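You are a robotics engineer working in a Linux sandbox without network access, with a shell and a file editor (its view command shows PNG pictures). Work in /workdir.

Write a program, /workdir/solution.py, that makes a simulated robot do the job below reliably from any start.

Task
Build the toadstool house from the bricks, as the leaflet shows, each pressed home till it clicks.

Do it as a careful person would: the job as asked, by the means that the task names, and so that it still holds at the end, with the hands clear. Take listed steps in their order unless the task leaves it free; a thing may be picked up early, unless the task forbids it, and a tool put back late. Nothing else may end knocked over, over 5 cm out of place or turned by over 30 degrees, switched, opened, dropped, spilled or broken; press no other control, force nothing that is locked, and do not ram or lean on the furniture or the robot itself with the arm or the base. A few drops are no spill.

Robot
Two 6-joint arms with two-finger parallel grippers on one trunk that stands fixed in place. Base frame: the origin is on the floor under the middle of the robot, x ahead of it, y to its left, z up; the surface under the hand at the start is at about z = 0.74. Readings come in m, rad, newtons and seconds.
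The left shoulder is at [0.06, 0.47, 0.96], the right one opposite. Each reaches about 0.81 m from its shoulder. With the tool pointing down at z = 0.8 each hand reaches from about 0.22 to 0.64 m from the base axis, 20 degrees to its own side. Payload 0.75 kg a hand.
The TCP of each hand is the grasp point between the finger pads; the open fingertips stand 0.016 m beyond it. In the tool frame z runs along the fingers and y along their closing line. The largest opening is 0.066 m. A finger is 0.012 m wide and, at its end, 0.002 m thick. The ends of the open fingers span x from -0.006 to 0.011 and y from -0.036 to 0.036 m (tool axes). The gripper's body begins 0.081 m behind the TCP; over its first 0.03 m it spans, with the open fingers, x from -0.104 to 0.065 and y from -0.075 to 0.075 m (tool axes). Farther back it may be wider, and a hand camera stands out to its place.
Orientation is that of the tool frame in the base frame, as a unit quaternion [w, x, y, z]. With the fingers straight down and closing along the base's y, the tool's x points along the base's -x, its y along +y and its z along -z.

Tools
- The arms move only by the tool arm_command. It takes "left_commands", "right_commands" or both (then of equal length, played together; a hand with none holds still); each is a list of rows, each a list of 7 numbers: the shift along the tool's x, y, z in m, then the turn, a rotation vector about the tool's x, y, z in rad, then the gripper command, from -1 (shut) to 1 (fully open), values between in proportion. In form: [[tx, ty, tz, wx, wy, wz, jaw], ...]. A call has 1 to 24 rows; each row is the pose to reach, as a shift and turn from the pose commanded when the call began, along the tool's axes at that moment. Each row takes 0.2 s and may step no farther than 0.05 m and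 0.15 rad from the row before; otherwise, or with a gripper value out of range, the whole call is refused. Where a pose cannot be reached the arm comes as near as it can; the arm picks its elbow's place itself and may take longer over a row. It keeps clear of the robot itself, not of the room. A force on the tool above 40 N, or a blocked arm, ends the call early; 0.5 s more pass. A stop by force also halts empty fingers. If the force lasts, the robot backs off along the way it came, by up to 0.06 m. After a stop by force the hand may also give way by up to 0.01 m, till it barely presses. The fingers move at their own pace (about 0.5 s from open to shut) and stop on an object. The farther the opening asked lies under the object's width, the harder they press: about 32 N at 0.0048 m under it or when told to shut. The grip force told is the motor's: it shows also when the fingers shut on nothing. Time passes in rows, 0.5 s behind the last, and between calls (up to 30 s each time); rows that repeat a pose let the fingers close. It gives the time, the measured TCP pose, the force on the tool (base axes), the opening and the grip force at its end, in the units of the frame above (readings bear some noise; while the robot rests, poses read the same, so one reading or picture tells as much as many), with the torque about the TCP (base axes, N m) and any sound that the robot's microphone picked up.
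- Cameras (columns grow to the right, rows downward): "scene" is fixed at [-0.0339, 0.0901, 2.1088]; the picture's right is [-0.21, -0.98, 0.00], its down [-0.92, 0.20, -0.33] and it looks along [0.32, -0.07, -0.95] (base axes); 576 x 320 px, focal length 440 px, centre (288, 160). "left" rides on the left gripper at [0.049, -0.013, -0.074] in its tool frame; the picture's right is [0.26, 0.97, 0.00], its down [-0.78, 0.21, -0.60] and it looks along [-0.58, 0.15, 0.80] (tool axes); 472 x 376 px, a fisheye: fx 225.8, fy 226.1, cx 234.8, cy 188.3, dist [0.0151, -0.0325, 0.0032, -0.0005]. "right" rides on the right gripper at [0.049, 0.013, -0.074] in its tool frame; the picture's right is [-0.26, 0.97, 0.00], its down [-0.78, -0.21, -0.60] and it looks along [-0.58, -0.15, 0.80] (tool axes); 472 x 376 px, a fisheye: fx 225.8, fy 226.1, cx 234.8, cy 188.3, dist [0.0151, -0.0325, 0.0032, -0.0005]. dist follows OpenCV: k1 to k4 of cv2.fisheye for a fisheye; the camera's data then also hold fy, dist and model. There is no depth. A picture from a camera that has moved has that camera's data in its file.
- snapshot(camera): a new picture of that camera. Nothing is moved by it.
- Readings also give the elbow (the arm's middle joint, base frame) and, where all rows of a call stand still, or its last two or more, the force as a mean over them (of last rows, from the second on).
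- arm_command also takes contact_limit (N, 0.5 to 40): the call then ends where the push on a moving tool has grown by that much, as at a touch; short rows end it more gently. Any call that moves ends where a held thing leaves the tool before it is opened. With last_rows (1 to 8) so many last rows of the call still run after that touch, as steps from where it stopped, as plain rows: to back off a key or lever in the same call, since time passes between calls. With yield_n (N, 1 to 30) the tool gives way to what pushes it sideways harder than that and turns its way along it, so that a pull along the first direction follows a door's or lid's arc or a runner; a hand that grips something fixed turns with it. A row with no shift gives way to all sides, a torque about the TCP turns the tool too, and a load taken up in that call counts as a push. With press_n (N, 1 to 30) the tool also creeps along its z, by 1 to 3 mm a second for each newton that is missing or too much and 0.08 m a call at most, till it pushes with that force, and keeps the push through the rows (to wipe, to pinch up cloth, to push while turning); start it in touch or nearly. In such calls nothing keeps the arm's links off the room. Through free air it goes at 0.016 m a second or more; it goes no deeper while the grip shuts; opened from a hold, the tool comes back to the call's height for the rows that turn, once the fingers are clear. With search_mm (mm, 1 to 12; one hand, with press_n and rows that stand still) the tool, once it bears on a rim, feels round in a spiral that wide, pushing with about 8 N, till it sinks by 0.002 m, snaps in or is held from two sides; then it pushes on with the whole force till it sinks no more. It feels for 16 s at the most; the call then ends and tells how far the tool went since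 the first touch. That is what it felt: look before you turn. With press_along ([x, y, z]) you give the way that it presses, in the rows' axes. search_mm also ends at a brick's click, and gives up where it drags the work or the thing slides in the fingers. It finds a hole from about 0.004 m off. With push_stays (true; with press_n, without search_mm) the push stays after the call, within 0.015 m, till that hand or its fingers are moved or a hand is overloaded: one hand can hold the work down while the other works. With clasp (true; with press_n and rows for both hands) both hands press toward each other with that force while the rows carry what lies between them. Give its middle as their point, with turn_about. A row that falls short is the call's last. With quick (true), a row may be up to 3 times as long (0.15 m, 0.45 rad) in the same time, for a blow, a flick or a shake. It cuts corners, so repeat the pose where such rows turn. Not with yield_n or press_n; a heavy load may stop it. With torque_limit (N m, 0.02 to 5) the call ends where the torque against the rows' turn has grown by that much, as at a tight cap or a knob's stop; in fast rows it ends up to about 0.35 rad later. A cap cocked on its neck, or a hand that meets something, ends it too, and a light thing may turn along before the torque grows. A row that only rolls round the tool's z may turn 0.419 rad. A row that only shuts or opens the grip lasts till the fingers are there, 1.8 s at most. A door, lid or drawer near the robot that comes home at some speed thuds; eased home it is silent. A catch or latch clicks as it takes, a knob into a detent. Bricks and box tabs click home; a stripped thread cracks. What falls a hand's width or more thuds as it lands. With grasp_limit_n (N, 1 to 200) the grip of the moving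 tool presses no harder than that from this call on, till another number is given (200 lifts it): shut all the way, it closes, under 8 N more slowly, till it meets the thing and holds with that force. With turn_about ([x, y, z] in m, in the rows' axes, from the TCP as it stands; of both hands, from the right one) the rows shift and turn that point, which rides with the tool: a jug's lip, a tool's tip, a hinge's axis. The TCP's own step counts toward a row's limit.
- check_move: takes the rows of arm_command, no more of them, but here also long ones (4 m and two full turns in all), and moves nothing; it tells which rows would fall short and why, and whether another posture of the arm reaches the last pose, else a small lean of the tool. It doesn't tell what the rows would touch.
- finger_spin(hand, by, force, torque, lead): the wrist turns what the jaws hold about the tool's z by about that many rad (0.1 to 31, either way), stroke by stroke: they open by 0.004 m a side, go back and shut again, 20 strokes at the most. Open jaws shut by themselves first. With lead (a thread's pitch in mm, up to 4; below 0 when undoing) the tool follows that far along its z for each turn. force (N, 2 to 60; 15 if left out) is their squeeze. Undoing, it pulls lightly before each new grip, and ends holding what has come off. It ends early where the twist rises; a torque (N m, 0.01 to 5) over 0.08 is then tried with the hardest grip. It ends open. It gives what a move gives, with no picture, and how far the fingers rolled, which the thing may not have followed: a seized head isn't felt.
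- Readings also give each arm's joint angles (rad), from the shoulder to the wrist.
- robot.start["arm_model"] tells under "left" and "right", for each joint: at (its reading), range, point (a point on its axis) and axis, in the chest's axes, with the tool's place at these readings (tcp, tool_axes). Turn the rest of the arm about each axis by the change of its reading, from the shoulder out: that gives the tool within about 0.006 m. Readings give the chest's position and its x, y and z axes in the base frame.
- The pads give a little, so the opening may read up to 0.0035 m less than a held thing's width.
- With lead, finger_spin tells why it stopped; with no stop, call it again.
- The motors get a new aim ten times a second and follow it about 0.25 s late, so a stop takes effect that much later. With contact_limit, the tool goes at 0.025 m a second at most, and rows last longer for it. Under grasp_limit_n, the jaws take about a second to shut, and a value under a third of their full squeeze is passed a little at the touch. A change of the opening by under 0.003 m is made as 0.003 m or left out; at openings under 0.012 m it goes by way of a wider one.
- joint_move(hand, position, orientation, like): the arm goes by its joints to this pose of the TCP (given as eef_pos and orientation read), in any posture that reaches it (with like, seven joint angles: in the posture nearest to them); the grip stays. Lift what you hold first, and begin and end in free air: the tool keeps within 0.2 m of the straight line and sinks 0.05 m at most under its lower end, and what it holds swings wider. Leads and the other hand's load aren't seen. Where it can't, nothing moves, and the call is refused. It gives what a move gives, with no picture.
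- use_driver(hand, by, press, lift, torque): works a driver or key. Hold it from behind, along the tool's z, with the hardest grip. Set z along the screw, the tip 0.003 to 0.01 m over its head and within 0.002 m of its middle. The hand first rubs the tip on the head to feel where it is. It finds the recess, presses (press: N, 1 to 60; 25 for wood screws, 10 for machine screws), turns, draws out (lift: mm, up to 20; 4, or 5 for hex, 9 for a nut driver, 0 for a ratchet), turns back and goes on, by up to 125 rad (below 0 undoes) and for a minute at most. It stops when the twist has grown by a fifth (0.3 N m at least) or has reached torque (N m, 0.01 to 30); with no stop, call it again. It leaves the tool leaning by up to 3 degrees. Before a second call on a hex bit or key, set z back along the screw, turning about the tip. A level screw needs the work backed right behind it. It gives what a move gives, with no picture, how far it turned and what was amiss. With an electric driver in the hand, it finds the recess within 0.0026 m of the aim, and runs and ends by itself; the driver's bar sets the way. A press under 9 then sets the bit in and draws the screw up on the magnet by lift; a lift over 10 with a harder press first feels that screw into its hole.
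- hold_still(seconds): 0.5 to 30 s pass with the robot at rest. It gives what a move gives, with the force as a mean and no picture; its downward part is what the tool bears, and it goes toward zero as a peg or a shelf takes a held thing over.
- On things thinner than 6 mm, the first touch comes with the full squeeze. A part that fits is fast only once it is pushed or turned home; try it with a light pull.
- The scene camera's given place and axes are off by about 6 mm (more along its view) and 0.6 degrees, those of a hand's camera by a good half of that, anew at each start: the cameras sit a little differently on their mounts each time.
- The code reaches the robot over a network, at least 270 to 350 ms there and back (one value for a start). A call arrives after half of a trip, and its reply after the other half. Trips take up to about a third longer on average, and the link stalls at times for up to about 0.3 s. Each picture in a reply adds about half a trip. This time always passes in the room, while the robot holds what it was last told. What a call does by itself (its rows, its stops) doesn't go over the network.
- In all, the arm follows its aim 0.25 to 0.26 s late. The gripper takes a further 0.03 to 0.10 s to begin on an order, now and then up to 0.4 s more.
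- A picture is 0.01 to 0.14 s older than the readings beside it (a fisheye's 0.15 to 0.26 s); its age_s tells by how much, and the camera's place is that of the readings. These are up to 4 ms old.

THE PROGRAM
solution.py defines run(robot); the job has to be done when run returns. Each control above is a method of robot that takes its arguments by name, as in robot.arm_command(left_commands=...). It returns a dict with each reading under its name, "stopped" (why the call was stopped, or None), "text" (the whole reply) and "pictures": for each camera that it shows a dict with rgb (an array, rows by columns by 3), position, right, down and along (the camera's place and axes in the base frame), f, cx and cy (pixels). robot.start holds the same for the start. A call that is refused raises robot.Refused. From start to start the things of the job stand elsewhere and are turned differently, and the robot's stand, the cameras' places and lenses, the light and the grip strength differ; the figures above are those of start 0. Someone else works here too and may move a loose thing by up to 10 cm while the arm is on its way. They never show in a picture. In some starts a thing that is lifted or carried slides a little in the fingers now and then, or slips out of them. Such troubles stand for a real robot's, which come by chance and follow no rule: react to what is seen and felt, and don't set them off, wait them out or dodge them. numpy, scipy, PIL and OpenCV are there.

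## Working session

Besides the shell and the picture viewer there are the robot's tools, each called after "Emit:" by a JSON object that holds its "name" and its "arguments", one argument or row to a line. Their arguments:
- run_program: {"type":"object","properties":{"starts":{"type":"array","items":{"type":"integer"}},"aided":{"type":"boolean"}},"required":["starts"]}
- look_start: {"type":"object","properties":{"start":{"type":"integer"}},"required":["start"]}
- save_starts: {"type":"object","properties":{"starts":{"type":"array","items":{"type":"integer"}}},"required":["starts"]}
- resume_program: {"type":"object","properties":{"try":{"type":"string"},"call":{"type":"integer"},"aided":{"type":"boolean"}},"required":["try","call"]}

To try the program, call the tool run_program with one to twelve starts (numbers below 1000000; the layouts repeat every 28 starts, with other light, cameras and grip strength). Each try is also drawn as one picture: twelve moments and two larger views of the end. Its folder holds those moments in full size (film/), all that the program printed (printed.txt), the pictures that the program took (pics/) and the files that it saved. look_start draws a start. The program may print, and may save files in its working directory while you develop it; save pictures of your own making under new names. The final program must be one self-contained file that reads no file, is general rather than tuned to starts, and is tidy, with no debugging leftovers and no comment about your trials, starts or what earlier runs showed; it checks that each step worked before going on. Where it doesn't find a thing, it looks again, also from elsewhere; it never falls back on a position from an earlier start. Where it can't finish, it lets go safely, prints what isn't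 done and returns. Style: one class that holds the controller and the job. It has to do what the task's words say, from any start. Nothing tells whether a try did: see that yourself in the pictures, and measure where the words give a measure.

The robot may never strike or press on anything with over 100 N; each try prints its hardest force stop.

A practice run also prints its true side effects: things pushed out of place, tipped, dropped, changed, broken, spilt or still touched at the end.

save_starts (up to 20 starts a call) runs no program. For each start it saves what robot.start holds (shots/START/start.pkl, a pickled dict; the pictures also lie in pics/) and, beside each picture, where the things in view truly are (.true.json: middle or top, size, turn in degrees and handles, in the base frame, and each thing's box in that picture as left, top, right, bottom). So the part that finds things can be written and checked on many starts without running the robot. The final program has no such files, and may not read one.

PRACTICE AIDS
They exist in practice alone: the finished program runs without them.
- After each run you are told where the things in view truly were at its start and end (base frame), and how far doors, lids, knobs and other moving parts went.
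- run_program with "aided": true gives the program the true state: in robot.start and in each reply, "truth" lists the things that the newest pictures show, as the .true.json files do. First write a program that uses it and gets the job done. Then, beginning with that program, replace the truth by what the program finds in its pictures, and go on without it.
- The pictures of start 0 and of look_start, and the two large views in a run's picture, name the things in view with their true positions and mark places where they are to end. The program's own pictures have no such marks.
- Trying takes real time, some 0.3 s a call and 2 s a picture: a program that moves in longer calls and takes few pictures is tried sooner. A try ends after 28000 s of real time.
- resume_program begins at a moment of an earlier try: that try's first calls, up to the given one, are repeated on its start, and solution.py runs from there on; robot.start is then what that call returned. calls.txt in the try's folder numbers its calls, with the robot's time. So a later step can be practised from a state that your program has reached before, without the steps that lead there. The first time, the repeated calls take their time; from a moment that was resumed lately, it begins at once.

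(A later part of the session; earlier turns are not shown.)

```bash
cd /workdir; cat src/k_control*
```

```text
class Builder:
    """The controller of both arms, what it knows of the table, and the job."""

    def __init__(self, robot):
        self.robot, self.reading = robot, robot.start
        self.state, self.doubt = np.zeros(2 * len(ARM_DOUBT)), np.diag(np.tile(ARM_DOUBT, 2) ** 2)
        self.arms = {hand: Record(aim=None, opening=WIDE, seen_at=self.joints(hand), mount=None, load=None, anchored=False,
                                  sags=([0.0] * 2, [0.0] * 2), slots=np.arange(len(ARM_DOUBT)) + index * len(ARM_DOUBT))
                     for index, hand in enumerate(SIDE)}
        self.things, self.leaflet = [], None
        self.house = self.new_thing([BASE], np.eye(4))
        self.ground = np.full(CELLS.shape[:2], TABLE, np.float32)
        self.hand, self.site, self.spread, self.unfound, self.surveys = None, None, [], 0, 0
        self.done, self.clicks, self.clicks_due = 0, 0, 1

    # ------------------------------------------------------------ moving

    def command(self, control, **arguments):
        try:
            self.reading = control(**arguments)
        except self.robot.Refused as refusal:
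            raise RuntimeError(f"a move was refused: {refusal}") from refusal
        self.listen(self.reading)

    def listen(self, reply):
        """Counts the bricks that click home, less those that pop loose."""
        heard = str(reply.get("heard"))
        self.clicks += heard.count("click") - heard.count("pop")

    def joints(self, hand):
        side = -SIDE[hand]
        q = np.delete(self.reading[hand + "_joint angles"], 2) * (side, 1, 1, side, 1, side)
        tool, rates = chain(hand, q)
        weights = np.array([5, 5, 5, 0.5, 0.5, 0.5])
        rates, rest = rates * weights[:, None], gap(reading_pose(self.reading, hand), tool) * weights
        return q + np.linalg.solve(rates.T @ rates + np.eye(6), rates.T @ rest)

    def tool(self, hand):
        return true_tool(hand, self.joints(hand), self.state[self.arms[hand].slots])

    def as_read(self, hand, target):
        """What the tool's pose reads when it truly is at the target."""
        errors, plain = self.state[self.arms[hand].slots], target
        for _ in range(3):
            q = joints_for(hand, plain)
            plain = nudged(target, gap(chain(hand, q)[0], true_tool(hand, q, errors)))
        return plain

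    def leads(self, hand, q):
        """The joints' leads, with what this arm's shoulder has lately needed beyond the usual."""
        leads = usual_leads(hand, q)
        leads[:, 1] += [np.median(sags[-15:]) for sags in self.arms[hand].sags]
        return leads

    def easy_aim(self, hand, q):
        """The aims under which the joints stay where they are."""
        return q + self.leads(hand, q).mean(0) * (1, 1, 1, 1, 0, 1)

    def anchor(self, hand):
        """Gives the arm an aim that is known exactly, where it stands."""
        q, side = self.easy_aim(hand, self.joints(hand)), -SIDE[hand]
        tool = chain(hand, q)[0]
        self.command(self.robot.joint_move, hand=hand, position=tool[:3, 3].tolist(),
                     orientation=np.roll(Rotation.from_matrix(tool[:3, :3]).as_quat(), 1).tolist(),
                     like=np.insert(q * (side, 1, 1, side, 1, side), 2, 0).tolist())
        self.arms[hand].aim, self.arms[hand].anchored = q, not self.reading["stopped"]

    def send(self, hand, aims, opening=None):
        """Plays joint aims as rows."""
        arm = self.arms[hand]
        arm.opening = arm.opening if opening is None else opening
        aims, frames = list(aims), [chain(hand, arm.aim)[0]]
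        while aims:
            frames, rows = frames[-1:], []
            while aims and len(rows) < 24:
                frame = chain(hand, aims[0])[0]
                step = gap(frame, frames[-1])
                if norm(step[:3]) > 0.049 or norm(step[3:]) > 0.148:
                    aims.insert(0, (aims[0] + arm.aim) / 2)
                    continue
                arm.aim, row = aims.pop(0), inverse(frames[0]) @ frame
                frames.append(frame)
                rows.append([*row[:3, 3].tolist(), *turn_of(row).tolist(), 2 * float(arm.opening) / WIDE - 1])
            self.command(self.robot.arm_command, **{hand + "_commands": rows})
            stop = self.reading["stopped"]
            if stop:
                arm.aim, arm.anchored = self.joints(hand), False
                self.anchor(hand)
                raise RuntimeError(f"the {hand} arm was stopped: {stop}")
            if "out of reach" in self.reading["text"] or self.adrift(hand):
                dbg('CLIPPED', self.reading["text"][:400])
                self.anchor(hand)
                frames = [chain(hand, arm.aim)[0]]

    def adrift(self, hand):
        """Whether the tool rests far from its aim though nothing holds it back: then the robot has another aim."""
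        away = gap(chain(hand, self.arms[hand].aim)[0], chain(hand, self.easy_aim(hand, self.joints(hand)))[0])
        return norm(away[:3]) > 0.025 + 0.001 * norm(self.reading[hand + "_wrist_force"])

    def path(self, hand, targets):
        """Joint angles that take the tool from where it is through the targets on straight lines."""
        path = [self.joints(hand)]
        for target in targets:
            goal = self.as_read(hand, target)
            start, change = path[-1], joints_for(hand, goal) - path[-1]
            begin = chain(hand, start)[0][:3, 3]
            for t in np.linspace(0, 1, 6 + int(norm(goal[:3, 3] - begin) / 0.025 + abs(change[5]) / 0.25))[1:]:
                q = start + t * change
                for _ in range(3 * (t < 1)):
                    tool, rates = chain(hand, q)
                    rates, error = rates[:3, :3], begin + t * (goal[:3, 3] - begin) - tool[:3, 3]
                    q[:3] += np.linalg.solve(rates.T @ rates + 0.001 * np.eye(3), rates.T @ error)
                path.append(q)
        return path

    def move(self, hand, *targets, pace=0.035, opening=None, push=0.0):
        """Takes the tool through the targets, each joint's aim leading it by its friction."""
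        path = self.path(hand, targets)
        frames = [chain(hand, q)[0] for q in path]
        steps = np.array([gap(b, a) for a, b in zip(frames, frames[1:])])
        rows = np.r_[0, np.cumsum(np.maximum(norm(steps[:, :3], axis=1) / pace, norm(steps[:, 3:], axis=1) / 0.12))]
        times = rows[-1] - np.r_[0, 0.1, 0.4, np.arange(1, rows[-1])]
        times = times[np.r_[True, times[1:] > 0]][::-1]
        last, aims = path[0], []
        back, forth = self.leads(hand, last)
        way = np.clip((self.arms[hand].aim - last - back) / (forth - back), 0.2, 0.8)
        for q in np.transpose([np.interp(times, rows, joint) for joint in np.transpose(path)]):
            moving = np.abs(q - last) > 0.001
            way, last = np.where(moving, q > last, way), np.where(moving, q, last)
            back, forth = self.leads(hand, q)
            aims.append(q + back + way * (forth - back) + self.strain(hand, q, push))
        self.send(hand, aims, opening)
        q, sunk, arm = self.joints(hand), path[-1][1] - path[0][1], self.arms[hand]
        if len(targets) == 1 and abs(sunk) > 0.015 and not push and self.reading[hand + "_wrist_force"][2] < 8:
            arm.sags[int(sunk > 0)].append((arm.aim - q - usual_leads(hand, q))[int(sunk > 0), 1])

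    def travel(self, hand, target, opening=None):
        """Moves to the target high enough above all that is known, after the other arm has made room."""
        if target is not PARKED[hand]:
            self.park("left" if hand == "right" else "right")
        arm = self.arms[hand]
        if not arm.anchored:
            self.anchor(hand)
        start, opening = self.tool(hand), None if arm.load else opening
        heights, points = self.heights(0.012), self.riders(hand, max(arm.opening, opening or 0))
        for level in np.arange(min(start[2, 3], target[2, 3]), TABLE + 0.35, 0.015):
            ends = [shift(z=max(level - end[2, 3], 0)) @ end for end in (start, target)]
            path = self.path(hand, ends)[len(self.path(hand, ends[:1])) - 1:]
            errors = self.state[arm.slots]
            if min(clearance(heights, hand, true_tool(hand, q, errors), points) for q in path) > 0.009:
                break
        if level > start[2, 3] + 0.002:
            self.move(hand, ends[0], pace=0.025)
        self.move(hand, ends[1], target, opening=opening)

    def arrive(self, hand, target, slack):
        """Takes the tool to the target's height within the slack, unless it is kept well off; tells whether it is near."""
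        aim = target
        for attempt in range(4):
            self.move(hand, aim, pace=0.012)
            error = gap(self.tool(hand), target)
            dbg('pick', error * U, [np.median(s[-15:]).round(4) for s in self.arms[hand].sags])
            if (norm(error[:2]) < 0.003 and abs(error[2]) < slack) or error[2] > 0.007:
                break
            aim = shift(z=-np.clip(error[2], -0.003, 0.002) * (attempt > 0)) @ aim
        return norm(error[:3]) < 0.007

    @staticmethod
    def strain(hand, q, push):
        """How far the aims must lead the joints for the tool to push straight down with this force."""
        return -push * chain(hand, q)[1][2] / STIFFNESS

    def rest(self, hand, opening=None):
        """Takes all push off the tool and leaves the joints where they are; then sets the fingers."""
        q, strain = self.joints(hand), self.strain(hand, self.joints(hand), 1)
        if abs(strain @ (self.arms[hand].aim - self.easy_aim(hand, q))) > 0.02 * np.abs(strain).sum():
            self.anchor(hand)
        if opening is not None:
            self.send(hand, [self.easy_aim(hand, q)], opening)

    def settle(self, hand, held, goal, tolerance=0.00035):
        """Trims the wrist till the frame held, lowered by the shoulder alone, would land on the goal."""
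        extra, before = np.zeros(3), np.zeros(6)
        for _ in range(11):
            q = self.joints(hand)
            frame, rates = self.tool(hand) @ held, chain(hand, q)[1]
            rates[:3] += np.cross(rates[3:].T, frame[:3, 3] - self.tool(hand)[:3, 3]).T
            error = gap(goal, frame)
            if norm(error[:3]) > 0.02:
                raise RuntimeError("the hand doesn't come over the studs")
            lower = error[2] / rates[2, 1]
            error -= rates[:, 1] * lower
            rates -= np.outer(rates[:, 1], rates[2] / rates[2, 1])
            trims = np.linalg.solve(rates[[0, 1, 5], 3:], error[[0, 1, 5]])
            sizes = np.abs(trims) * np.r_[norm(rates[:2, 3:5], axis=0), 0.035]
            dbg('settle', np.round(error * U, 2), sizes * 1e3, (self.arms[hand].aim - q) * 1e3)
            if sizes.max() < tolerance:
                return
            (back, forth), aim = self.leads(hand, q), self.easy_aim(hand, q)
            aim[1] = q[1] + forth[1] - 0.005
            stuck = np.abs(q - before)[3:] < 0.001
            extra = np.where(stuck & (sizes > tolerance), extra + 0.002 * np.sign(trims), 0)
            trimmed = q[3:] + trims + extra + np.where(trims > 0, forth[3:], back[3:])
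            aim[3:], before = np.where(sizes > tolerance, trimmed, aim[3:]), q
            self.send(hand, [aim])
            tolerance *= 1.05

    def lower(self, hand, drop, push):
        """Lowers the tool by the shoulder alone, so that the other joints stay trimmed, and on to a light push."""
        q = self.joints(hand)
        start = self.easy_aim(hand, q)
        start[1] = q[1] + self.leads(hand, q)[1, 1]
        end = start.copy()
        end[1] += self.strain(hand, q, push)[1] - drop / chain(hand, q)[1][2, 1]
        self.send(hand, np.linspace(start, end, 4)[1:])

    def press(self, hand, start, push):
        """Pushes straight down; the joints with little friction keep the tool where it was at the joint angles start."""
        q = self.joints(hand)
        tool, rates = chain(hand, q)
        light, weights = [0, 3, 4, 5], np.array([1, 1, 0, 0.04, 0.04, 0.04])
        drift = gap(chain(hand, start)[0], tool) * weights
        q[light] += 1.5 * np.linalg.lstsq(rates[:, light] * weights[:, None], drift, rcond=None)[0]
        end = self.easy_aim(hand, q)
        end[1] = q[1] + self.leads(hand, q)[1, 1]
        end += self.strain(hand, q, push)
        self.send(hand, np.linspace(self.arms[hand].aim, end, 4)[1:])

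    # ------------------------------------------------------------ seeing

    def solids(self, *skipped):
        """The kind and frame of each part that stands on the table."""
        return [(p.kind, self.where(thing) @ p.pose) for thing in self.things
                if all(thing is not s for s in skipped) for p in thing.parts]

    def heights(self, margin, *skipped):
        """The map of heights; a house that has been lost may stand anywhere round its last place."""
        heights = height_map(self.ground, self.solids(*skipped), margin)
        if self.house.parts[1:] and not self.knows(self.house):
            top = TABLE + max(p.pose[2, 3] for p in self.house.parts) + BRICK_H + STUD_H
            heights = np.maximum(heights, top * (norm(CELLS - self.where(self.house)[:2, 3], axis=2) < 0.18))
        return heights.astype(np.float32)

    def riders(self, hand, opening):
        """The points of the hand and its load in the tool's frame."""
        load = self.arms[hand].load
        held = [apply(load.held, SHAPES[load.parts[0].kind].edges[::3, :3])] if load else []
        return np.vstack([hand_points(2 * PITCH if load else opening)] + held)

    def look_at(self, point, distance=0.16, hand=None, swing=0.0):
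        """A view of a point of the table from this far beyond the fingers, by the nearer hand unless one is named."""
        hand = hand or ("left" if point[1] > 0 else "right")
        heading = heading_to(hand, point)
        heights, points = self.heights(0.015), hand_points(WIDE)
        for back, lean in grid(distance + np.arange(0, 0.3, 0.04), np.arange(0, 0.9, 0.12)):
            tool = on_table(point, heading) @ pose(rot_y(-lean) @ rot_z(swing) @ DOWN) @ shift(z=-back)
            if joint_margin(hand, tool) > 0.1 and clearance(heights, hand, tool, points) > 0.02:
                self.travel(hand, tool, WIDE)
                break
        return self.look(hand)

    def picture(self, camera):
        reply = self.robot.snapshot(camera=camera)
        self.listen(reply)
        return reply["pictures"][camera]

    def look(self, hand):
        """A view from the hand; the arm's local error is forgotten as far as it has moved since the last."""
        arm, q = self.arms[hand], self.joints(hand)
        kept = np.exp(-norm((q - arm.seen_at) * (1, 1, 1, 1, 1, 0.3)) / 0.5)
        local, arm.seen_at = arm.slots[LOCAL], q
        self.state[local] *= kept
        self.doubt[local] *= kept
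        self.doubt[:, local] *= kept
        self.doubt[local, local] += (1.02 - kept ** 2) * ARM_DOUBT[LOCAL] ** 2
        view = make_view(self.picture(hand), self.tool(hand) @ arm.mount)
        view.hand, view.q = hand, q
        return view

    def new_thing(self, parts, frame):
        thing = Record(parts=parts, slots=len(self.state) + np.arange(3), held=None, sure=False, range=9.0, moves=0)
        self.state, self.doubt = np.pad(self.state, (0, 3)), np.pad(self.doubt, (0, 3))
        self.put(thing, frame)
        return thing

    def put(self, thing, frame, doubt=0.02):
        self.state[thing.slots] = *frame[:2, 3], yaw_of(frame)
        self.loosen(thing, doubt)

    def loosen(self, thing, doubt):
        self.doubt[thing.slots, thing.slots] += (doubt * np.array([1, 1, 20])) ** 2

    def where(self, thing):
        return on_table(self.state[thing.slots[:2]], self.state[thing.slots[2]])

    def sensitivity(self, view, thing, in_tool, state):
        """Where a frame that is seen from the tool lies, and how its gap to the thing changes with the state."""
        slots = self.arms[view.hand].slots
        seen, rates = true_tool(view.hand, view.q, state[slots]) @ in_tool, np.zeros((6, len(state)))
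        rates[:, slots] = np.transpose([gap(seen, true_tool(view.hand, view.q, state[slots] + 1e-5 * d) @ in_tool) * 1e5
                                        for d in np.eye(len(slots))])
        rates[[0, 1, 5], thing.slots] = 1
        return seen, rates

    def weigh(self, view, thing, fit):
        """The arm's errors and the things' places as this fit would correct them, and how odd the fit is."""
        in_tool = self.arms[view.hand].mount @ inverse(view.pose) @ fit.pose
        noise = 4 * np.linalg.inv(fit.information + np.eye(6)) + np.diag([1e-8] * 3 + [1e-6] * 3)
        state = self.state
        for _ in range(2):
            seen, rates = self.sensitivity(view, thing, in_tool, state)
            surprise = gap(seen, on_table(state[thing.slots[:2]], state[thing.slots[2]])) + rates @ (state - self.state)
            spread = rates @ self.doubt @ rates.T + noise
            gain = np.linalg.solve(spread, rates @ self.doubt).T
            state = self.state + gain @ surprise
        return Record(state=state, doubt=self.doubt - gain @ spread @ gain.T, surprise=surprise,
                      oddness=surprise @ np.linalg.solve(spread, surprise))

    def fuse(self, view, thing, fit):
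        """Takes a fit into the map; one far from what was expected tells that the thing has been moved."""
        result, before = self.weigh(view, thing, fit), (self.state.copy(), self.doubt.copy())
        dbg('fuse', thing.parts[0].colour, thing.parts[0].kind, result.surprise * U, 'chi %.1f match %.2f col %.2f n %d' % (result.oddness, fit.match, fit.colour, fit.count))
        if result.oddness > 25:
            self.put(thing, fit.pose)
            result = self.weigh(view, thing, fit)
        if result.oddness > 50:
            self.state, self.doubt = before
            return False
        self.state, self.doubt = result.state, (result.doubt + result.doubt.T) / 2
        view.pose = true_tool(view.hand, view.q, self.state[self.arms[view.hand].slots]) @ self.arms[view.hand].mount
        return True

    def loads(self):
        return [(arm.load.parts[0].kind, self.tool(hand) @ arm.load.held) for hand, arm in self.arms.items() if arm.load]

    def around(self, thing):
        """The solids that may hide the thing from a hand's camera."""
        place = self.where(thing)[:2, 3]
        return self.loads() + [(kind, frame) for kind, frame in self.solids(thing)
                               if norm(frame[:2, 3] - place) < 0.08 + frame[2, 3] - TABLE]

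    def track(self, view, thing):
        """Finds a known thing in the view about where it is expected."""
        guess, others = self.where(thing), self.around(thing)
        rates = self.sensitivity(view, thing, self.arms[view.hand].mount @ inverse(view.pose) @ guess, self.state)[1]
        sigma = np.sqrt(np.diag(rates @ self.doubt @ rates.T))
        guesses = search(view, thing.parts, guess, min(0.005 + 2.5 * norm(sigma[:2]), 0.035),
                         span(min(3 * sigma[5], 0.4), 0.1), others)
        fits = [locate(view, thing.parts, [start], [0.01] * 3 + [0.06, 0.06, 0.1], others) for start in [guess] + guesses]
        fit = max(fits, key=lambda fit: fit.merit - 0.004 * min(self.weigh(view, thing, fit).oddness, 25))
        if thing is self.house and stud_off(view, thing.parts, fit.pose, others):
            dbg('STUD OFF', 'match %.2f col %.2f n %d' % (fit.match, fit.colour, fit.count))
            return False
        if not convincing(thing.parts, fit): dbg('untracked', thing.parts[0].colour, thing.parts[0].kind, guess[:2, 3] * 1e3, 'match %.2f col %.2f n %d' % (fit.match, fit.colour, fit.count))
        return convincing(thing.parts, fit) and self.fuse(view, thing, fit)

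    def examine(self, view, thing, area=None):
        """Decides anew what the thing at this place is and how it is turned."""
        colour, place, others = thing.parts[0].colour, self.where(thing)[:3, 3], self.around(thing)
        kinds = sorted({step.kind for step in STEPS if step.colour == colour})
        kinds = [kind for kind in kinds if area is None or area > 2.4 * SHAPES[kind].half.prod() or len(kinds) == 1]
        choices = [thing.parts] if thing is self.house else [[part(kind, colour)] for kind in kinds]
        fits = [identify(view, parts, place, others) for parts in choices]
        before = self.where(thing)
        for fit in fits:
            if len(fit.parts) == 1:
                fit.pose = min(twins(fit.parts[0].kind, fit.pose), key=lambda frame: norm(gap(frame, before)))
            self.put(thing, fit.pose)
            fit.evidence -= self.weigh(view, thing, fit).oddness
        fits.sort(key=lambda fit: -fit.evidence)
        dbg('examine', colour, place[:2] * 1e3, [(f.parts[0].kind, round(f.evidence), round(f.match, 2), round(float(f.colour), 2)) for f in fits])
        if not fits or not convincing(fits[0].parts, fits[0]) or share_shown(view, fits[0].parts, fits[0].pose) < 0.6:
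            return False
        thing.parts, thing.range = fits[0].parts, norm(place - view.pose[:3, 3])
        thing.sure = share_shown(view, thing.parts, fits[0].pose) > 0.85 and all(
            fits[0].evidence > fit.evidence + 15 for fit in fits[1:])
        self.put(thing, fits[0].pose)
        return self.fuse(view, thing, fits[0])

    def forget(self, thing):
        self.things = [other for other in self.things if other is not thing]

    def unexplained(self, view, reach):
        """The patches of the view that are neither the leaflet nor a known thing."""
        covered = outline(view, apply(self.leaflet, on_sheet(grid([-1, 1], [-1, 1]) * (SHEET / 2 + 0.015))))
        for kind, frame in self.solids() + self.loads():
            covered |= outline(view, apply(frame, SHAPES[kind].corners), 2)
        return patches(view, covered, reach)

    def scan(self, view, target=None):
        """Brings the map up to date with all that the view shows from near by."""
        for thing in sorted(self.things, key=lambda t: norm(self.where(t)[:3, 3] - view.pose[:3, 3])):
            distance = norm(self.where(thing)[:3, 3] - view.pose[:3, 3])
            shown = share_shown(view, thing.parts, self.where(thing))
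            points = apply(self.where(thing), SHAPES[thing.parts[0].kind].studs)
            if thing is target or (distance < NEAR and shown > 0.8 and unhidden(view, points, self.around(thing)).all()):
                doubtful = thing is not self.house and (not thing.sure or (thing is target and distance < 0.75 * thing.range))
                if not (not doubtful and self.track(view, thing)) and not self.examine(view, thing):
                    dbg('forget', thing.parts[0].colour, thing.parts[0].kind)
                    self.forget(thing)
        self.discover(view)
        if self.knows(self.house):
            base = inverse(self.where(self.house))
            self.things = [self.house] + [brick for brick in self.bricks() if (
                np.abs((base @ self.where(brick))[:2, 3]) > SHAPES["base"].half).any()]

    def discover(self, view):
        """Adds to the map what the view shows from near by and no known thing explains."""
        tried = []
        while True:
            fresh = [p for p in self.unexplained(view, NEAR) if all(norm(p.place - place) > 0.015 for place in tried)
                     and not (p.colour == "green" and self.knows(self.house))]
            if not fresh:
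                return
            patch = min(fresh, key=lambda p: (p.colour != "green", norm(p.place - view.pose[:3, 3])))
            thing = self.house if patch.colour == "green" else self.new_thing([part("2x2", patch.colour)], np.eye(4))
            tried.append(patch.place)
            self.put(thing, on_table(patch.place, 0))
            if self.examine(view, thing, patch.area):
                self.things = [thing] + [other for other in self.things if other is self.house
                                         or norm(self.state[other.slots[:2]] - self.state[thing.slots[:2]]) > 0.028]

    def knows(self, thing):
        return any(thing is other for other in self.things)
```

```bash
cd /workdir; sed -n 1,340p src/l_job*
```

```text
    def bricks(self):
        return [thing for thing in self.things if thing is not self.house]

    def steps_left(self):
        return STEPS[len(self.house.parts) - 1:]

    def missing(self):
        """The parts that are still to be built in and whose place isn't known."""
        wanted = list(self.steps_left())
        for brick in self.bricks():
            matches = [index for index, step in enumerate(wanted) if alike(step, brick.parts[0]) and brick.sure]
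            wanted = [step for index, step in enumerate(wanted) if index not in matches[:1]]
        return wanted + ([] if self.knows(self.house) else [BASE])

    def scene(self):
        """The fixed camera's view with both arms parked, shifted so that it agrees with the map."""
        for hand in SIDE:
            self.park(hand)
        view = make_view(self.picture("scene"))
        coloured = [thing for thing in self.things if thing.parts[0].colour != "white"]
        if len(coloured) > 2:
            moves = grid(span(0.04, 0.002), span(0.04, 0.002), [0])
            score = sum(colour_score(view, colour_samples(view, thing.parts[:1], self.where(thing), []), self.where(thing), moves)
                        for thing in coloured)
            view.pose = shift(*-moves[score.argmax()]) @ view.pose
        leaflet = find_leaflet(view)
        if leaflet is None and self.leaflet is None:
            raise RuntimeError("the leaflet isn't in sight")
        if leaflet is not None and len(self.house.parts) == 1:
            self.leaflet, self.ground = leaflet, ground_with(leaflet)
        if self.spread and self.hand is None:
            self.spread += table_corners(view, np.array(self.spread))
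        return view

    def detour(self, hint, place):
        """The cost of looking at this hint next: the base plate comes first, bare table far from all things last."""
        remote = min(reach_to(hand, hint.place) for hand in SIDE) > 0.78 or abs(hint.place[1]) > 0.57
        lonely = min((norm(self.where(thing)[:3, 3] - hint.place) for thing in self.things), default=0) > 0.16
        return (norm(hint.place - place) + 0.5 * (hint.place[1] * place[1] < 0) + 2 * remote - (hint.colour == "green")
                + (3 + lonely) * (hint.colour is None))

    def survey(self):
        """Looks for missing things: where the fixed camera shows something of their colour, then all over."""
        hints = self.unexplained(self.scene(), 9)
        raster = grid(np.arange(0.26, 0.75, 0.06), np.arange(-0.48, 0.57, 0.065), [TABLE])
        raster = [point for point in raster if lookup(self.ground, cell_of(point)) < TABLE + 0.05]
        hints += [Record(colour=None, place=point) for point in raster]
        place, looks, swing = (0.45, 0, TABLE), {}, (0, 0.7, -0.7)[self.surveys % 3]
        self.surveys += 1
        while self.missing():
            colours = {step.colour for step in self.missing()}
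            unsure = [brick for brick in self.bricks() if not brick.sure and looks.get(brick.slots[0], 0) < 2]
            hints = [hint for hint in hints if hint.colour is None or hint.colour in colours]
            if unsure and not any(hint.colour for hint in hints):
                count = looks[unsure[0].slots[0]] = looks.get(unsure[0].slots[0], 0) + 1
                self.scan(self.look_at(self.where(unsure[0])[:3, 3], 0.07, swing=0.8 * (count - 1)), unsure[0])
            elif hints:
                hint = min(hints, key=lambda h: self.detour(h, place))
                place, view = hint.place, self.look_at(hint.place, swing=swing * (hint.colour is None))
                self.scan(view)
                hints = [h for h in hints if h is not hint and not (
                    norm(h.place - view.pose[:3, 3]) < NEAR - 0.03 and share_shown(view, [STEPS[5]], on_table(h.place, 0)) > 0.95)]
            else:
                break
        self.unfound = len(self.missing())
        self.spread += [point for kind, frame in self.solids() for point in apply(frame, SHAPES[kind].corners)[:, :2]]
        dbg('MAP', [(t.parts[0].colour[0] + t.parts[0].kind, (self.where(t)[:2, 3] * 1e3).round().astype(int).tolist()) for t in self.things], 'missing', [(p.colour, p.kind) for p in self.missing()])

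    def table(self):
        """The cells that surely lie on the table: those among the points that are known to."""
        cells = np.zeros(self.ground.shape, np.uint8)
        cv2.fillConvexPoly(cells, cv2.convexHull(cell_of(np.array(self.spread)).round().astype(np.int32)), 1)
        return (cells > 0) & (self.ground < TABLE + 0.001)

    # ------------------------------------------------------------ handling

    def park(self, hand):
        if norm(self.tool(hand)[:3, 3] - PARKED[hand][:3, 3]) > 0.06:
            self.travel(hand, PARKED[hand], WIDE)

    def width(self, hand):
        return self.reading[hand + "_gripper_width"]

    def holds(self, hand):
        return self.width(hand) > 0.027

    def pick(self, hand, brick, before, after):
        """Takes the brick with this grasp, unless a look from near by shows that things have changed."""
        kind, expected = brick.parts[0].kind, self.where(brick)
        self.travel(hand, expected @ before @ shift(z=-0.04), WIDE)
        self.scan(self.look(hand), brick)
        change, tool = gap(self.where(brick), expected), self.where(brick) @ before
        if not self.knows(brick) or brick.parts[0].kind != kind or norm(change[:2]) > 0.015 or abs(change[5]) > 0.3:
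            return False
        opening = opening_for(hand, tool, self.heights(0.003, brick), not np.allclose(before, after))
        if not opening:
            return False
        self.move(hand, tool @ shift(z=-0.025), opening=opening)
        self.loosen(brick, 0.01)
        if not self.arrive(hand, tool, 0.25 * apply(before, TIP)[2] + 0.0005):
            raise RuntimeError("the fingers don't get round the brick")
        self.grip(hand, brick, self.where(brick), after)
        dbg('gripped', self.width(hand) * 1e3)
        if self.width(hand) > 2 * PITCH + 0.0015:
            brick.held = inverse(self.tool(hand)) @ self.where(brick)
        self.move(hand, shift(z=0.03) @ self.tool(hand), pace=0.015)
        return True

    def grip(self, hand, brick, frame, grasp):
        """Shuts the fingers on the brick that stands at the frame; their pads centre it and square it up."""
        found = inverse(self.tool(hand)) @ frame
        tilt = np.arctan2(found[0, 2], found[2, 2]) - np.arctan2(grasp[2, 0], grasp[2, 2])
        brick.held, brick.sighted = pose(rot_y(tilt) @ grasp[:3, :3].T, found[:3, 3] * (1, 0, 1)), False
        self.send(hand, [self.arms[hand].aim], 0)
        if not self.holds(hand):
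            raise RuntimeError("the fingers haven't got hold of the brick")
        self.forget(brick)
        self.arms[hand].load = brick

    def let_go(self, hand):
        """Opens just enough to rise past the studs and bricks beside this one, then wider."""
        opening = max(0.0345, self.width(hand) + 0.003)
        self.arms[hand].load = None
        self.rest(hand)
        self.rest(hand, opening)
        tool = self.tool(hand)
        for rise in (0.008, 0.012):
            if self.tool(hand)[2, 3] < tool[2, 3] + 0.004:
                self.move(hand, shift(z=rise) @ tool, pace=0.006)
        self.move(hand, shift(z=0.012) @ tool @ shift(z=-0.03), pace=0.012, opening=opening + 0.0075)

    def put_down(self, hand, spot):
        brick = self.arms[hand].load
        if not is_free(self.heights(0), brick.parts[0].kind, spot):
            raise RuntimeError("the place for the brick isn't free")
        self.travel(hand, shift(z=0.012) @ spot @ inverse(brick.held))
        if gap(self.tool(hand) @ brick.held, spot)[2] < 0.02:
            self.move(hand, spot @ inverse(brick.held), pace=0.008, push=1.5)
        dbg('put', gap(self.tool(hand) @ brick.held, spot) * U)
        if gap(self.tool(hand) @ brick.held, spot)[2] > 0.011:
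            raise RuntimeError("the brick doesn't get down to the table")
        self.put(brick, self.tool(hand) @ brick.held, 0.003)
        self.things.append(brick)
        brick.moves += 1
        self.let_go(hand)

    def direct_grasp(self, kind, frame, step, heights):
        """A grasp with which the building hand can take a brick from here straight to its step, or None."""
        grasps = twins(kind, np.eye(4)) @ building_grasp(self.hand, self.site, step)[0]
        grasps = sorted(grasps, key=lambda grasp: np.abs(joints_for(self.hand, frame @ grasp)[[3, 5]]).sum())
        openings = [opening_for(self.hand, frame @ grasp, heights) for grasp in grasps]
        return grasps[np.argmax(openings)] if max(openings) else None

    def carries_after(self, brick, spot, heights):
        """How often a brick at this spot must yet be set down before it can be built in."""
        kind = brick.parts[0].kind
        step = next((step for step in self.steps_left() if alike(step, brick.parts[0])), None)
        if step is None or self.direct_grasp(kind, spot, step, heights) is not None:
            return 0
        for count, hand in enumerate(sorted(SIDE, key=lambda name: name != self.hand), 1):
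            if any(ways_to_take(hand, kind, spot, heights)):
                return count
        return np.inf

    def best_spot(self, hand, brick, grasp, reserved):
        """The cost and frame of the best free place where the hand can set the brick down for the building hand."""
        kind, lean, table = brick.parts[0].kind, np.hypot(*grasp[:2, 2]), self.table()
        heights, later = self.heights(0.004, brick), height_map(self.ground, self.solids(brick) + reserved, 0.004)
        kept_off = cv2.dilate(later, np.ones((5, 5), np.uint8))
        room = cv2.distanceTransform((later < TABLE + 0.001).astype(np.uint8), cv2.DIST_L2, 3)[::6, ::6] * CELL
        inside = cv2.erode(table.astype(np.uint8), np.ones((11, 11), np.uint8))[::6, ::6] > 0
        good = inside & (room > PITCH + 0.012) & (np.abs(reach_to(hand, CELLS[::6, ::6]) - 0.44 - 0.2 * lean) < 0.14)
        places, room = CELLS[::6, ::6][good], room[good] - norm(SHAPES[kind].half)
        costs = (10 * (np.abs(reach_to(self.hand, places) - 0.43) - 0.11).clip(0) + 15 * (0.035 - room).clip(0)
                 + 15 * (0.15 - norm(places - self.site[:2, 3], axis=1)).clip(0) + 15 * (0.3 - places[:, 0]).clip(0)
                 + 0.5 * norm(places - self.where(brick)[:2, 3], axis=1))
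        best = (np.inf, None)
        for _ in range(min(30, len(costs))):
            cost, place = costs.min(), places[costs.argmin()]
            costs[norm(places - place, axis=1) < 0.02] = np.inf
            for swing in (0, 0.5, -0.5, 1.0, -1.0, 1.5):
                spot = on_table(place, heading_to(hand, place) + swing + np.pi - yaw_of(grasp))
                if (cost + 0.1 * abs(swing) < best[0] and stands_on(table, kind, spot) and is_free(kept_off, kind, spot)
                        and joint_margin(hand, spot @ grasp) > 0.05 and opening_for(hand, spot @ grasp, heights) > 0.04):
                    total = cost + 0.1 * abs(swing) + 1.2 * self.carries_after(brick, spot, later)
                    best = min(best, (total, spot), key=lambda entry: entry[0])
        return best

    def bring(self, brick, reserved=()):
        """Moves a brick toward a free place near the building hand, or else slides it; tells whether there was a way."""
        plans, heights = [], self.heights(0.004, brick)
        for hand in SIDE:
            grasps = list(ways_to_take(hand, brick.parts[0].kind, self.where(brick), heights))
            grasps.sort(key=lambda grasp: (-grasp.risk, -abs(joints_for(hand, self.where(brick) @ grasp.before)[5])))
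            for grasp in {grasp.lean: grasp for grasp in grasps}.values():
                cost, spot = self.best_spot(hand, brick, grasp.after, list(reserved))
                plans.append((cost + 0.6 * grasp.lean + grasp.risk + 0.1 * (hand != self.hand), hand, grasp, spot))
        cost, hand, grasp, spot = min(plans, key=lambda plan: plan[0], default=(np.inf,) * 4)
        dbg('BRING', brick.parts[0].colour, brick.parts[0].kind, self.where(brick)[:2, 3] * 1e3, *([hand, grasp.lean, round(grasp.risk, 2), spot[:2, 3] * 1e3, round(cost, 2)] if cost < 99 else ['drag']))
        if cost == np.inf:
            return self.drag(brick)
        if self.pick(hand, brick, grasp.before, grasp.after):
            self.put_down(hand, spot)
        return True

    def ways_to_slide(self, hand, thing, goal):
        """The opening, and the tool in the thing's frame along the way, by which the fingertips can slide it to the goal."""
        frames, heights, kind = between(self.where(thing), goal, 5), self.heights(0.004, thing), thing.parts[0].kind
        maps = [np.maximum(heights, height_map(self.ground, house_solids(frame, thing.parts[1:]), 0.004)) for frame in frames]
        heading, back = heading_to(hand, frames[2][:3, 3]) - yaw_of(frames[2]), (inverse(goal) @ frames[0])[:2, 3]
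        for pair in stud_pairs(kind, heading, 0.4 * SHAPES[kind].height * back / (norm(back) + 0.001)):
            touches = []
            for frame, heights in zip(frames, maps):
                touches.append(touch_on(hand, frame, pair, np.arange(0, 0.9, 0.0625), heights))
                if touches[-1] is None:
                    break
            else:
                yield Record(opening=pair.opening, touches=np.array(touches))

    def slide(self, hand, thing, goal, way):
        """Rests the fingertips on the thing and draws it over the table to the goal."""
        expected = self.where(thing)
        self.travel(hand, expected @ way.touches[0] @ shift(z=-0.06), WIDE)
        self.scan(self.look(hand), thing)
        change = gap(self.where(thing), expected)
        if self.knows(thing) and norm(change[:2]) < 0.012 and abs(change[5]) < 0.2:
            tools = shift(z=-0.002) @ np.array(between(self.where(thing), goal, len(way.touches))) @ way.touches
            self.move(hand, shift(z=0.017) @ tools[0], opening=way.opening)
            self.move(hand, tools[0], pace=0.008, push=5)
            dbg('touch', way.opening, gap(self.tool(hand), tools[0]) * U, self.reading[hand + '_wrist_force'])
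            self.move(hand, *tools[1:], pace=0.01, push=5)
            dbg('slid', gap(self.tool(hand), tools[-1]) * U, self.reading[hand + '_wrist_force'])
            self.put(thing, self.tool(hand) @ inverse(way.touches[-1]), 0.012)
            self.move(hand, shift(z=0.03) @ self.tool(hand), pace=0.015)
            self.scan(self.look_at(self.where(thing)[:3, 3], 0.13, hand), thing)
            dbg('after', gap(self.where(thing), goal) * U)

    def drag(self, brick):
        """Slides a brick that no hand can grip toward a place where one can; tells whether there was a way."""
        kind, start, table, heights = brick.parts[0].kind, self.where(brick), self.table(), self.heights(0.004, brick)
        hand, plans = min(SIDE, key=lambda name: reach_to(name, start[:3, 3])), []
        far = max(reach_to(hand, start[:3, 3]), 0.57)
        for length, angle in grid(np.arange(0.03, 0.16, 0.02), np.arange(0, 6.2, np.pi / 8)):
            goal = shift(length * np.cos(angle), length * np.sin(angle)) @ start
            bumps = sum(not is_free(heights, kind, frame) for frame in between(start, goal, 7)[1:])
            gain = far - max(reach_to(hand, goal[:3, 3]), 0.57)
            if stands_on(table, kind, goal) and (gain > 0.02 or (not bumps and any(ways_to_take(hand, kind, goal, heights)))):
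                plans.append((bumps + 5 * length - 25 * gain, goal))
        for _, goal in sorted(plans, key=lambda plan: plan[0])[:12]:
            for way in self.ways_to_slide(hand, brick, goal):
                dbg('DRAG', hand, start[:2, 3] * 1e3, goal[:2, 3] * 1e3, np.arccos(-way.touches[0][2, 2] * 0.99999))
                self.slide(hand, brick, goal, way)
                return True
        return False

    def make_room(self, brick, reserved=()):
        """Moves the brick or, where there is no way to, one of those that stand round it."""
        frame = self.where(brick)
        others = sorted(self.bricks(), key=lambda other: norm(gap(self.where(other), frame)[:2]))[1:4]
        others = [other for other in others if norm(gap(self.where(other), frame)[:2]) < 0.16]
        keep_free = [*reserved, ("base", frame), *house_solids(self.site, STEPS)]
        if not self.bring(brick, reserved) and not any(self.bring(other, keep_free) for other in others):
            raise RuntimeError(f"the {brick.parts[0].colour} {brick.parts[0].kind} can't be reached")

    # ------------------------------------------------------------ the job

    def in_the_way(self, site):
        """The bricks that the base plate would meet on its way to the site."""
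        places = np.array([self.where(brick)[:3, 3] for brick in self.bricks()]).reshape(-1, 3)
        sizes = np.array([norm(SHAPES[brick.parts[0].kind].half) for brick in self.bricks()])
        gaps = [norm((np.abs(apply(inverse(frame), places)[:, :2]) - SHAPES["base"].half).clip(0), axis=1)
                for frame in between(self.where(self.house), site, 7)[1:]]
        return [brick for brick, near in zip(self.bricks(), np.min(gaps, 0) < sizes + 0.002) if near]

    def choose_site(self):
        """Chooses the building hand and the base plate's site so that the least has to be carried about."""
        table, here, steps = self.table(), self.where(self.house), self.steps_left()
        places = np.array([self.where(brick)[:2, 3] for brick in self.bricks()]).reshape(-1, 2)
        cells, options = CELLS[::10, ::10][table[::10, ::10]], []
        fronts = twins("base", here) if len(self.house.parts) == 1 else [here]
        for hand, other in (("left", "right"), ("right", "left")):
            reaches = reach_to(hand, places)
            shared = cells[(reach_to(hand, cells) < 0.56) & (reach_to(other, cells) < 0.68)]
            sites = [on_table(cell, heading_to(hand, cell) - np.pi / 2 + swing)
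                     for cell in cells[np.abs(reach_to(hand, cells) - 0.45) < 0.085] for swing in span(0.75, 0.25)]
            for site in sites + fronts:
                stays, place = any(site is front for front in fronts), site[:2, 3]
                swing = np.arccos(np.sin(heading_to(hand, place) - yaw_of(site)))
                if swing < 0.9 and (stays or stands_on(table, "base", site)):
                    front = min(fronts, key=lambda frame: norm(gap(site, frame)))
                    handover = (norm(shared - place, axis=1) > 0.14).sum() > 3
                    cost = ((reaches > 0.57).sum() + (reaches > 0.68).sum() * (not handover)
                            + 0.3 * (norm(places - place, axis=1) < 0.12).sum() + 15 * max(reach_to(hand, place) - 0.49, 0)
                            + 5 * norm(place - here[:2, 3]) + 0.5 * abs(gap(site, front)[5]) + 2 * (not stays) + swing ** 2)
                    if not stays:
                        cost += 1.5 * len(self.in_the_way(site @ inverse(front) @ here))
                    options.append((cost, hand, site, front, stays))
        for cost, hand, site, front, stays in sorted(options, key=lambda option: option[0]):
            if can_build(hand, site, steps, self.ground, 0.1 if stays else 0.19) and reach_to(hand, here[:3, 3]) < 0.72:
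                self.hand, self.site = hand, site
                if front is not fronts[0]:
                    self.state[self.house.slots[2]] += np.pi
                dbg('SITE', hand, show(here), show(site), round(cost, 1), stays)
                return stays
        raise RuntimeError("there is no place to build")

    def site_house(self):
        """Slides the base plate to where one hand can do all the steps, with the bricks cleared from its way."""
        for attempt in range(8):
            if self.choose_site():
                return
            reserved = [("base", frame) for frame in between(self.where(self.house), self.site, 8)]
            for brick in self.in_the_way(self.site):
                if self.knows(brick):
                    self.make_room(brick, reserved + house_solids(self.site, STEPS))
            ways = list(islice(self.ways_to_slide(self.hand, self.house, self.site), 1 + 2 * attempt))
            if ways and self.knows(self.house) and not self.in_the_way(self.site):
                self.slide(self.hand, self.house, self.site, ways[-1])
            self.find(BASE)
            if can_build(self.hand, self.where(self.house), self.steps_left(), self.ground, 0.08):
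                return
        raise RuntimeError("the base plate can't be brought within reach")

    def sight(self, hand, brick):
        """Sees how the brick sits in the fingers, and tells whether the house stands on the table where it was."""
        view, tool = self.look(hand), self.tool(hand)
        loose, guess = np.array([0.003, 0.001, 0.003, 0.02, 0.1, 0.02]), tool @ brick.held
        shares = (0.015, (1, 1, 1, 0.1, 0.015, 0.5), 1)
        start = guess if brick.sighted else locate(view, brick.parts, [guess], loose * shares[1], masked=False).pose
        steady, shifted, tilted = (locate(view, brick.parts, [start], loose * share, masked=False) for share in shares)
        if max(shifted.match, tilted.match) < 0.55:
            guesses = [tool @ shift(x, 0, z) @ pose(rot_y(tilt)) @ brick.held
                       for x, z, tilt in grid(span(0.008, 0.004), span(0.008, 0.004), span(0.2, 0.2))]
            tilted = locate(view, brick.parts, guesses, loose, masked=False)
        fits = ((steady, 0.05 if brick.sighted else -1), (shifted, 0), (tilted, -0.07))
        fit = max(fits, key=lambda entry: entry[0].match + entry[1])[0]
        dbg('held', gap(inverse(tool) @ fit.pose, brick.held) * U, 'match %.2f %.2f %.2f' % (steady.match, shifted.match, tilted.match), 'tilted by', gap(tilted.pose, fit.pose) * U)
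        if fit.match < 0.35 or not self.holds(hand):
            raise RuntimeError("the brick isn't seen in the fingers")
```

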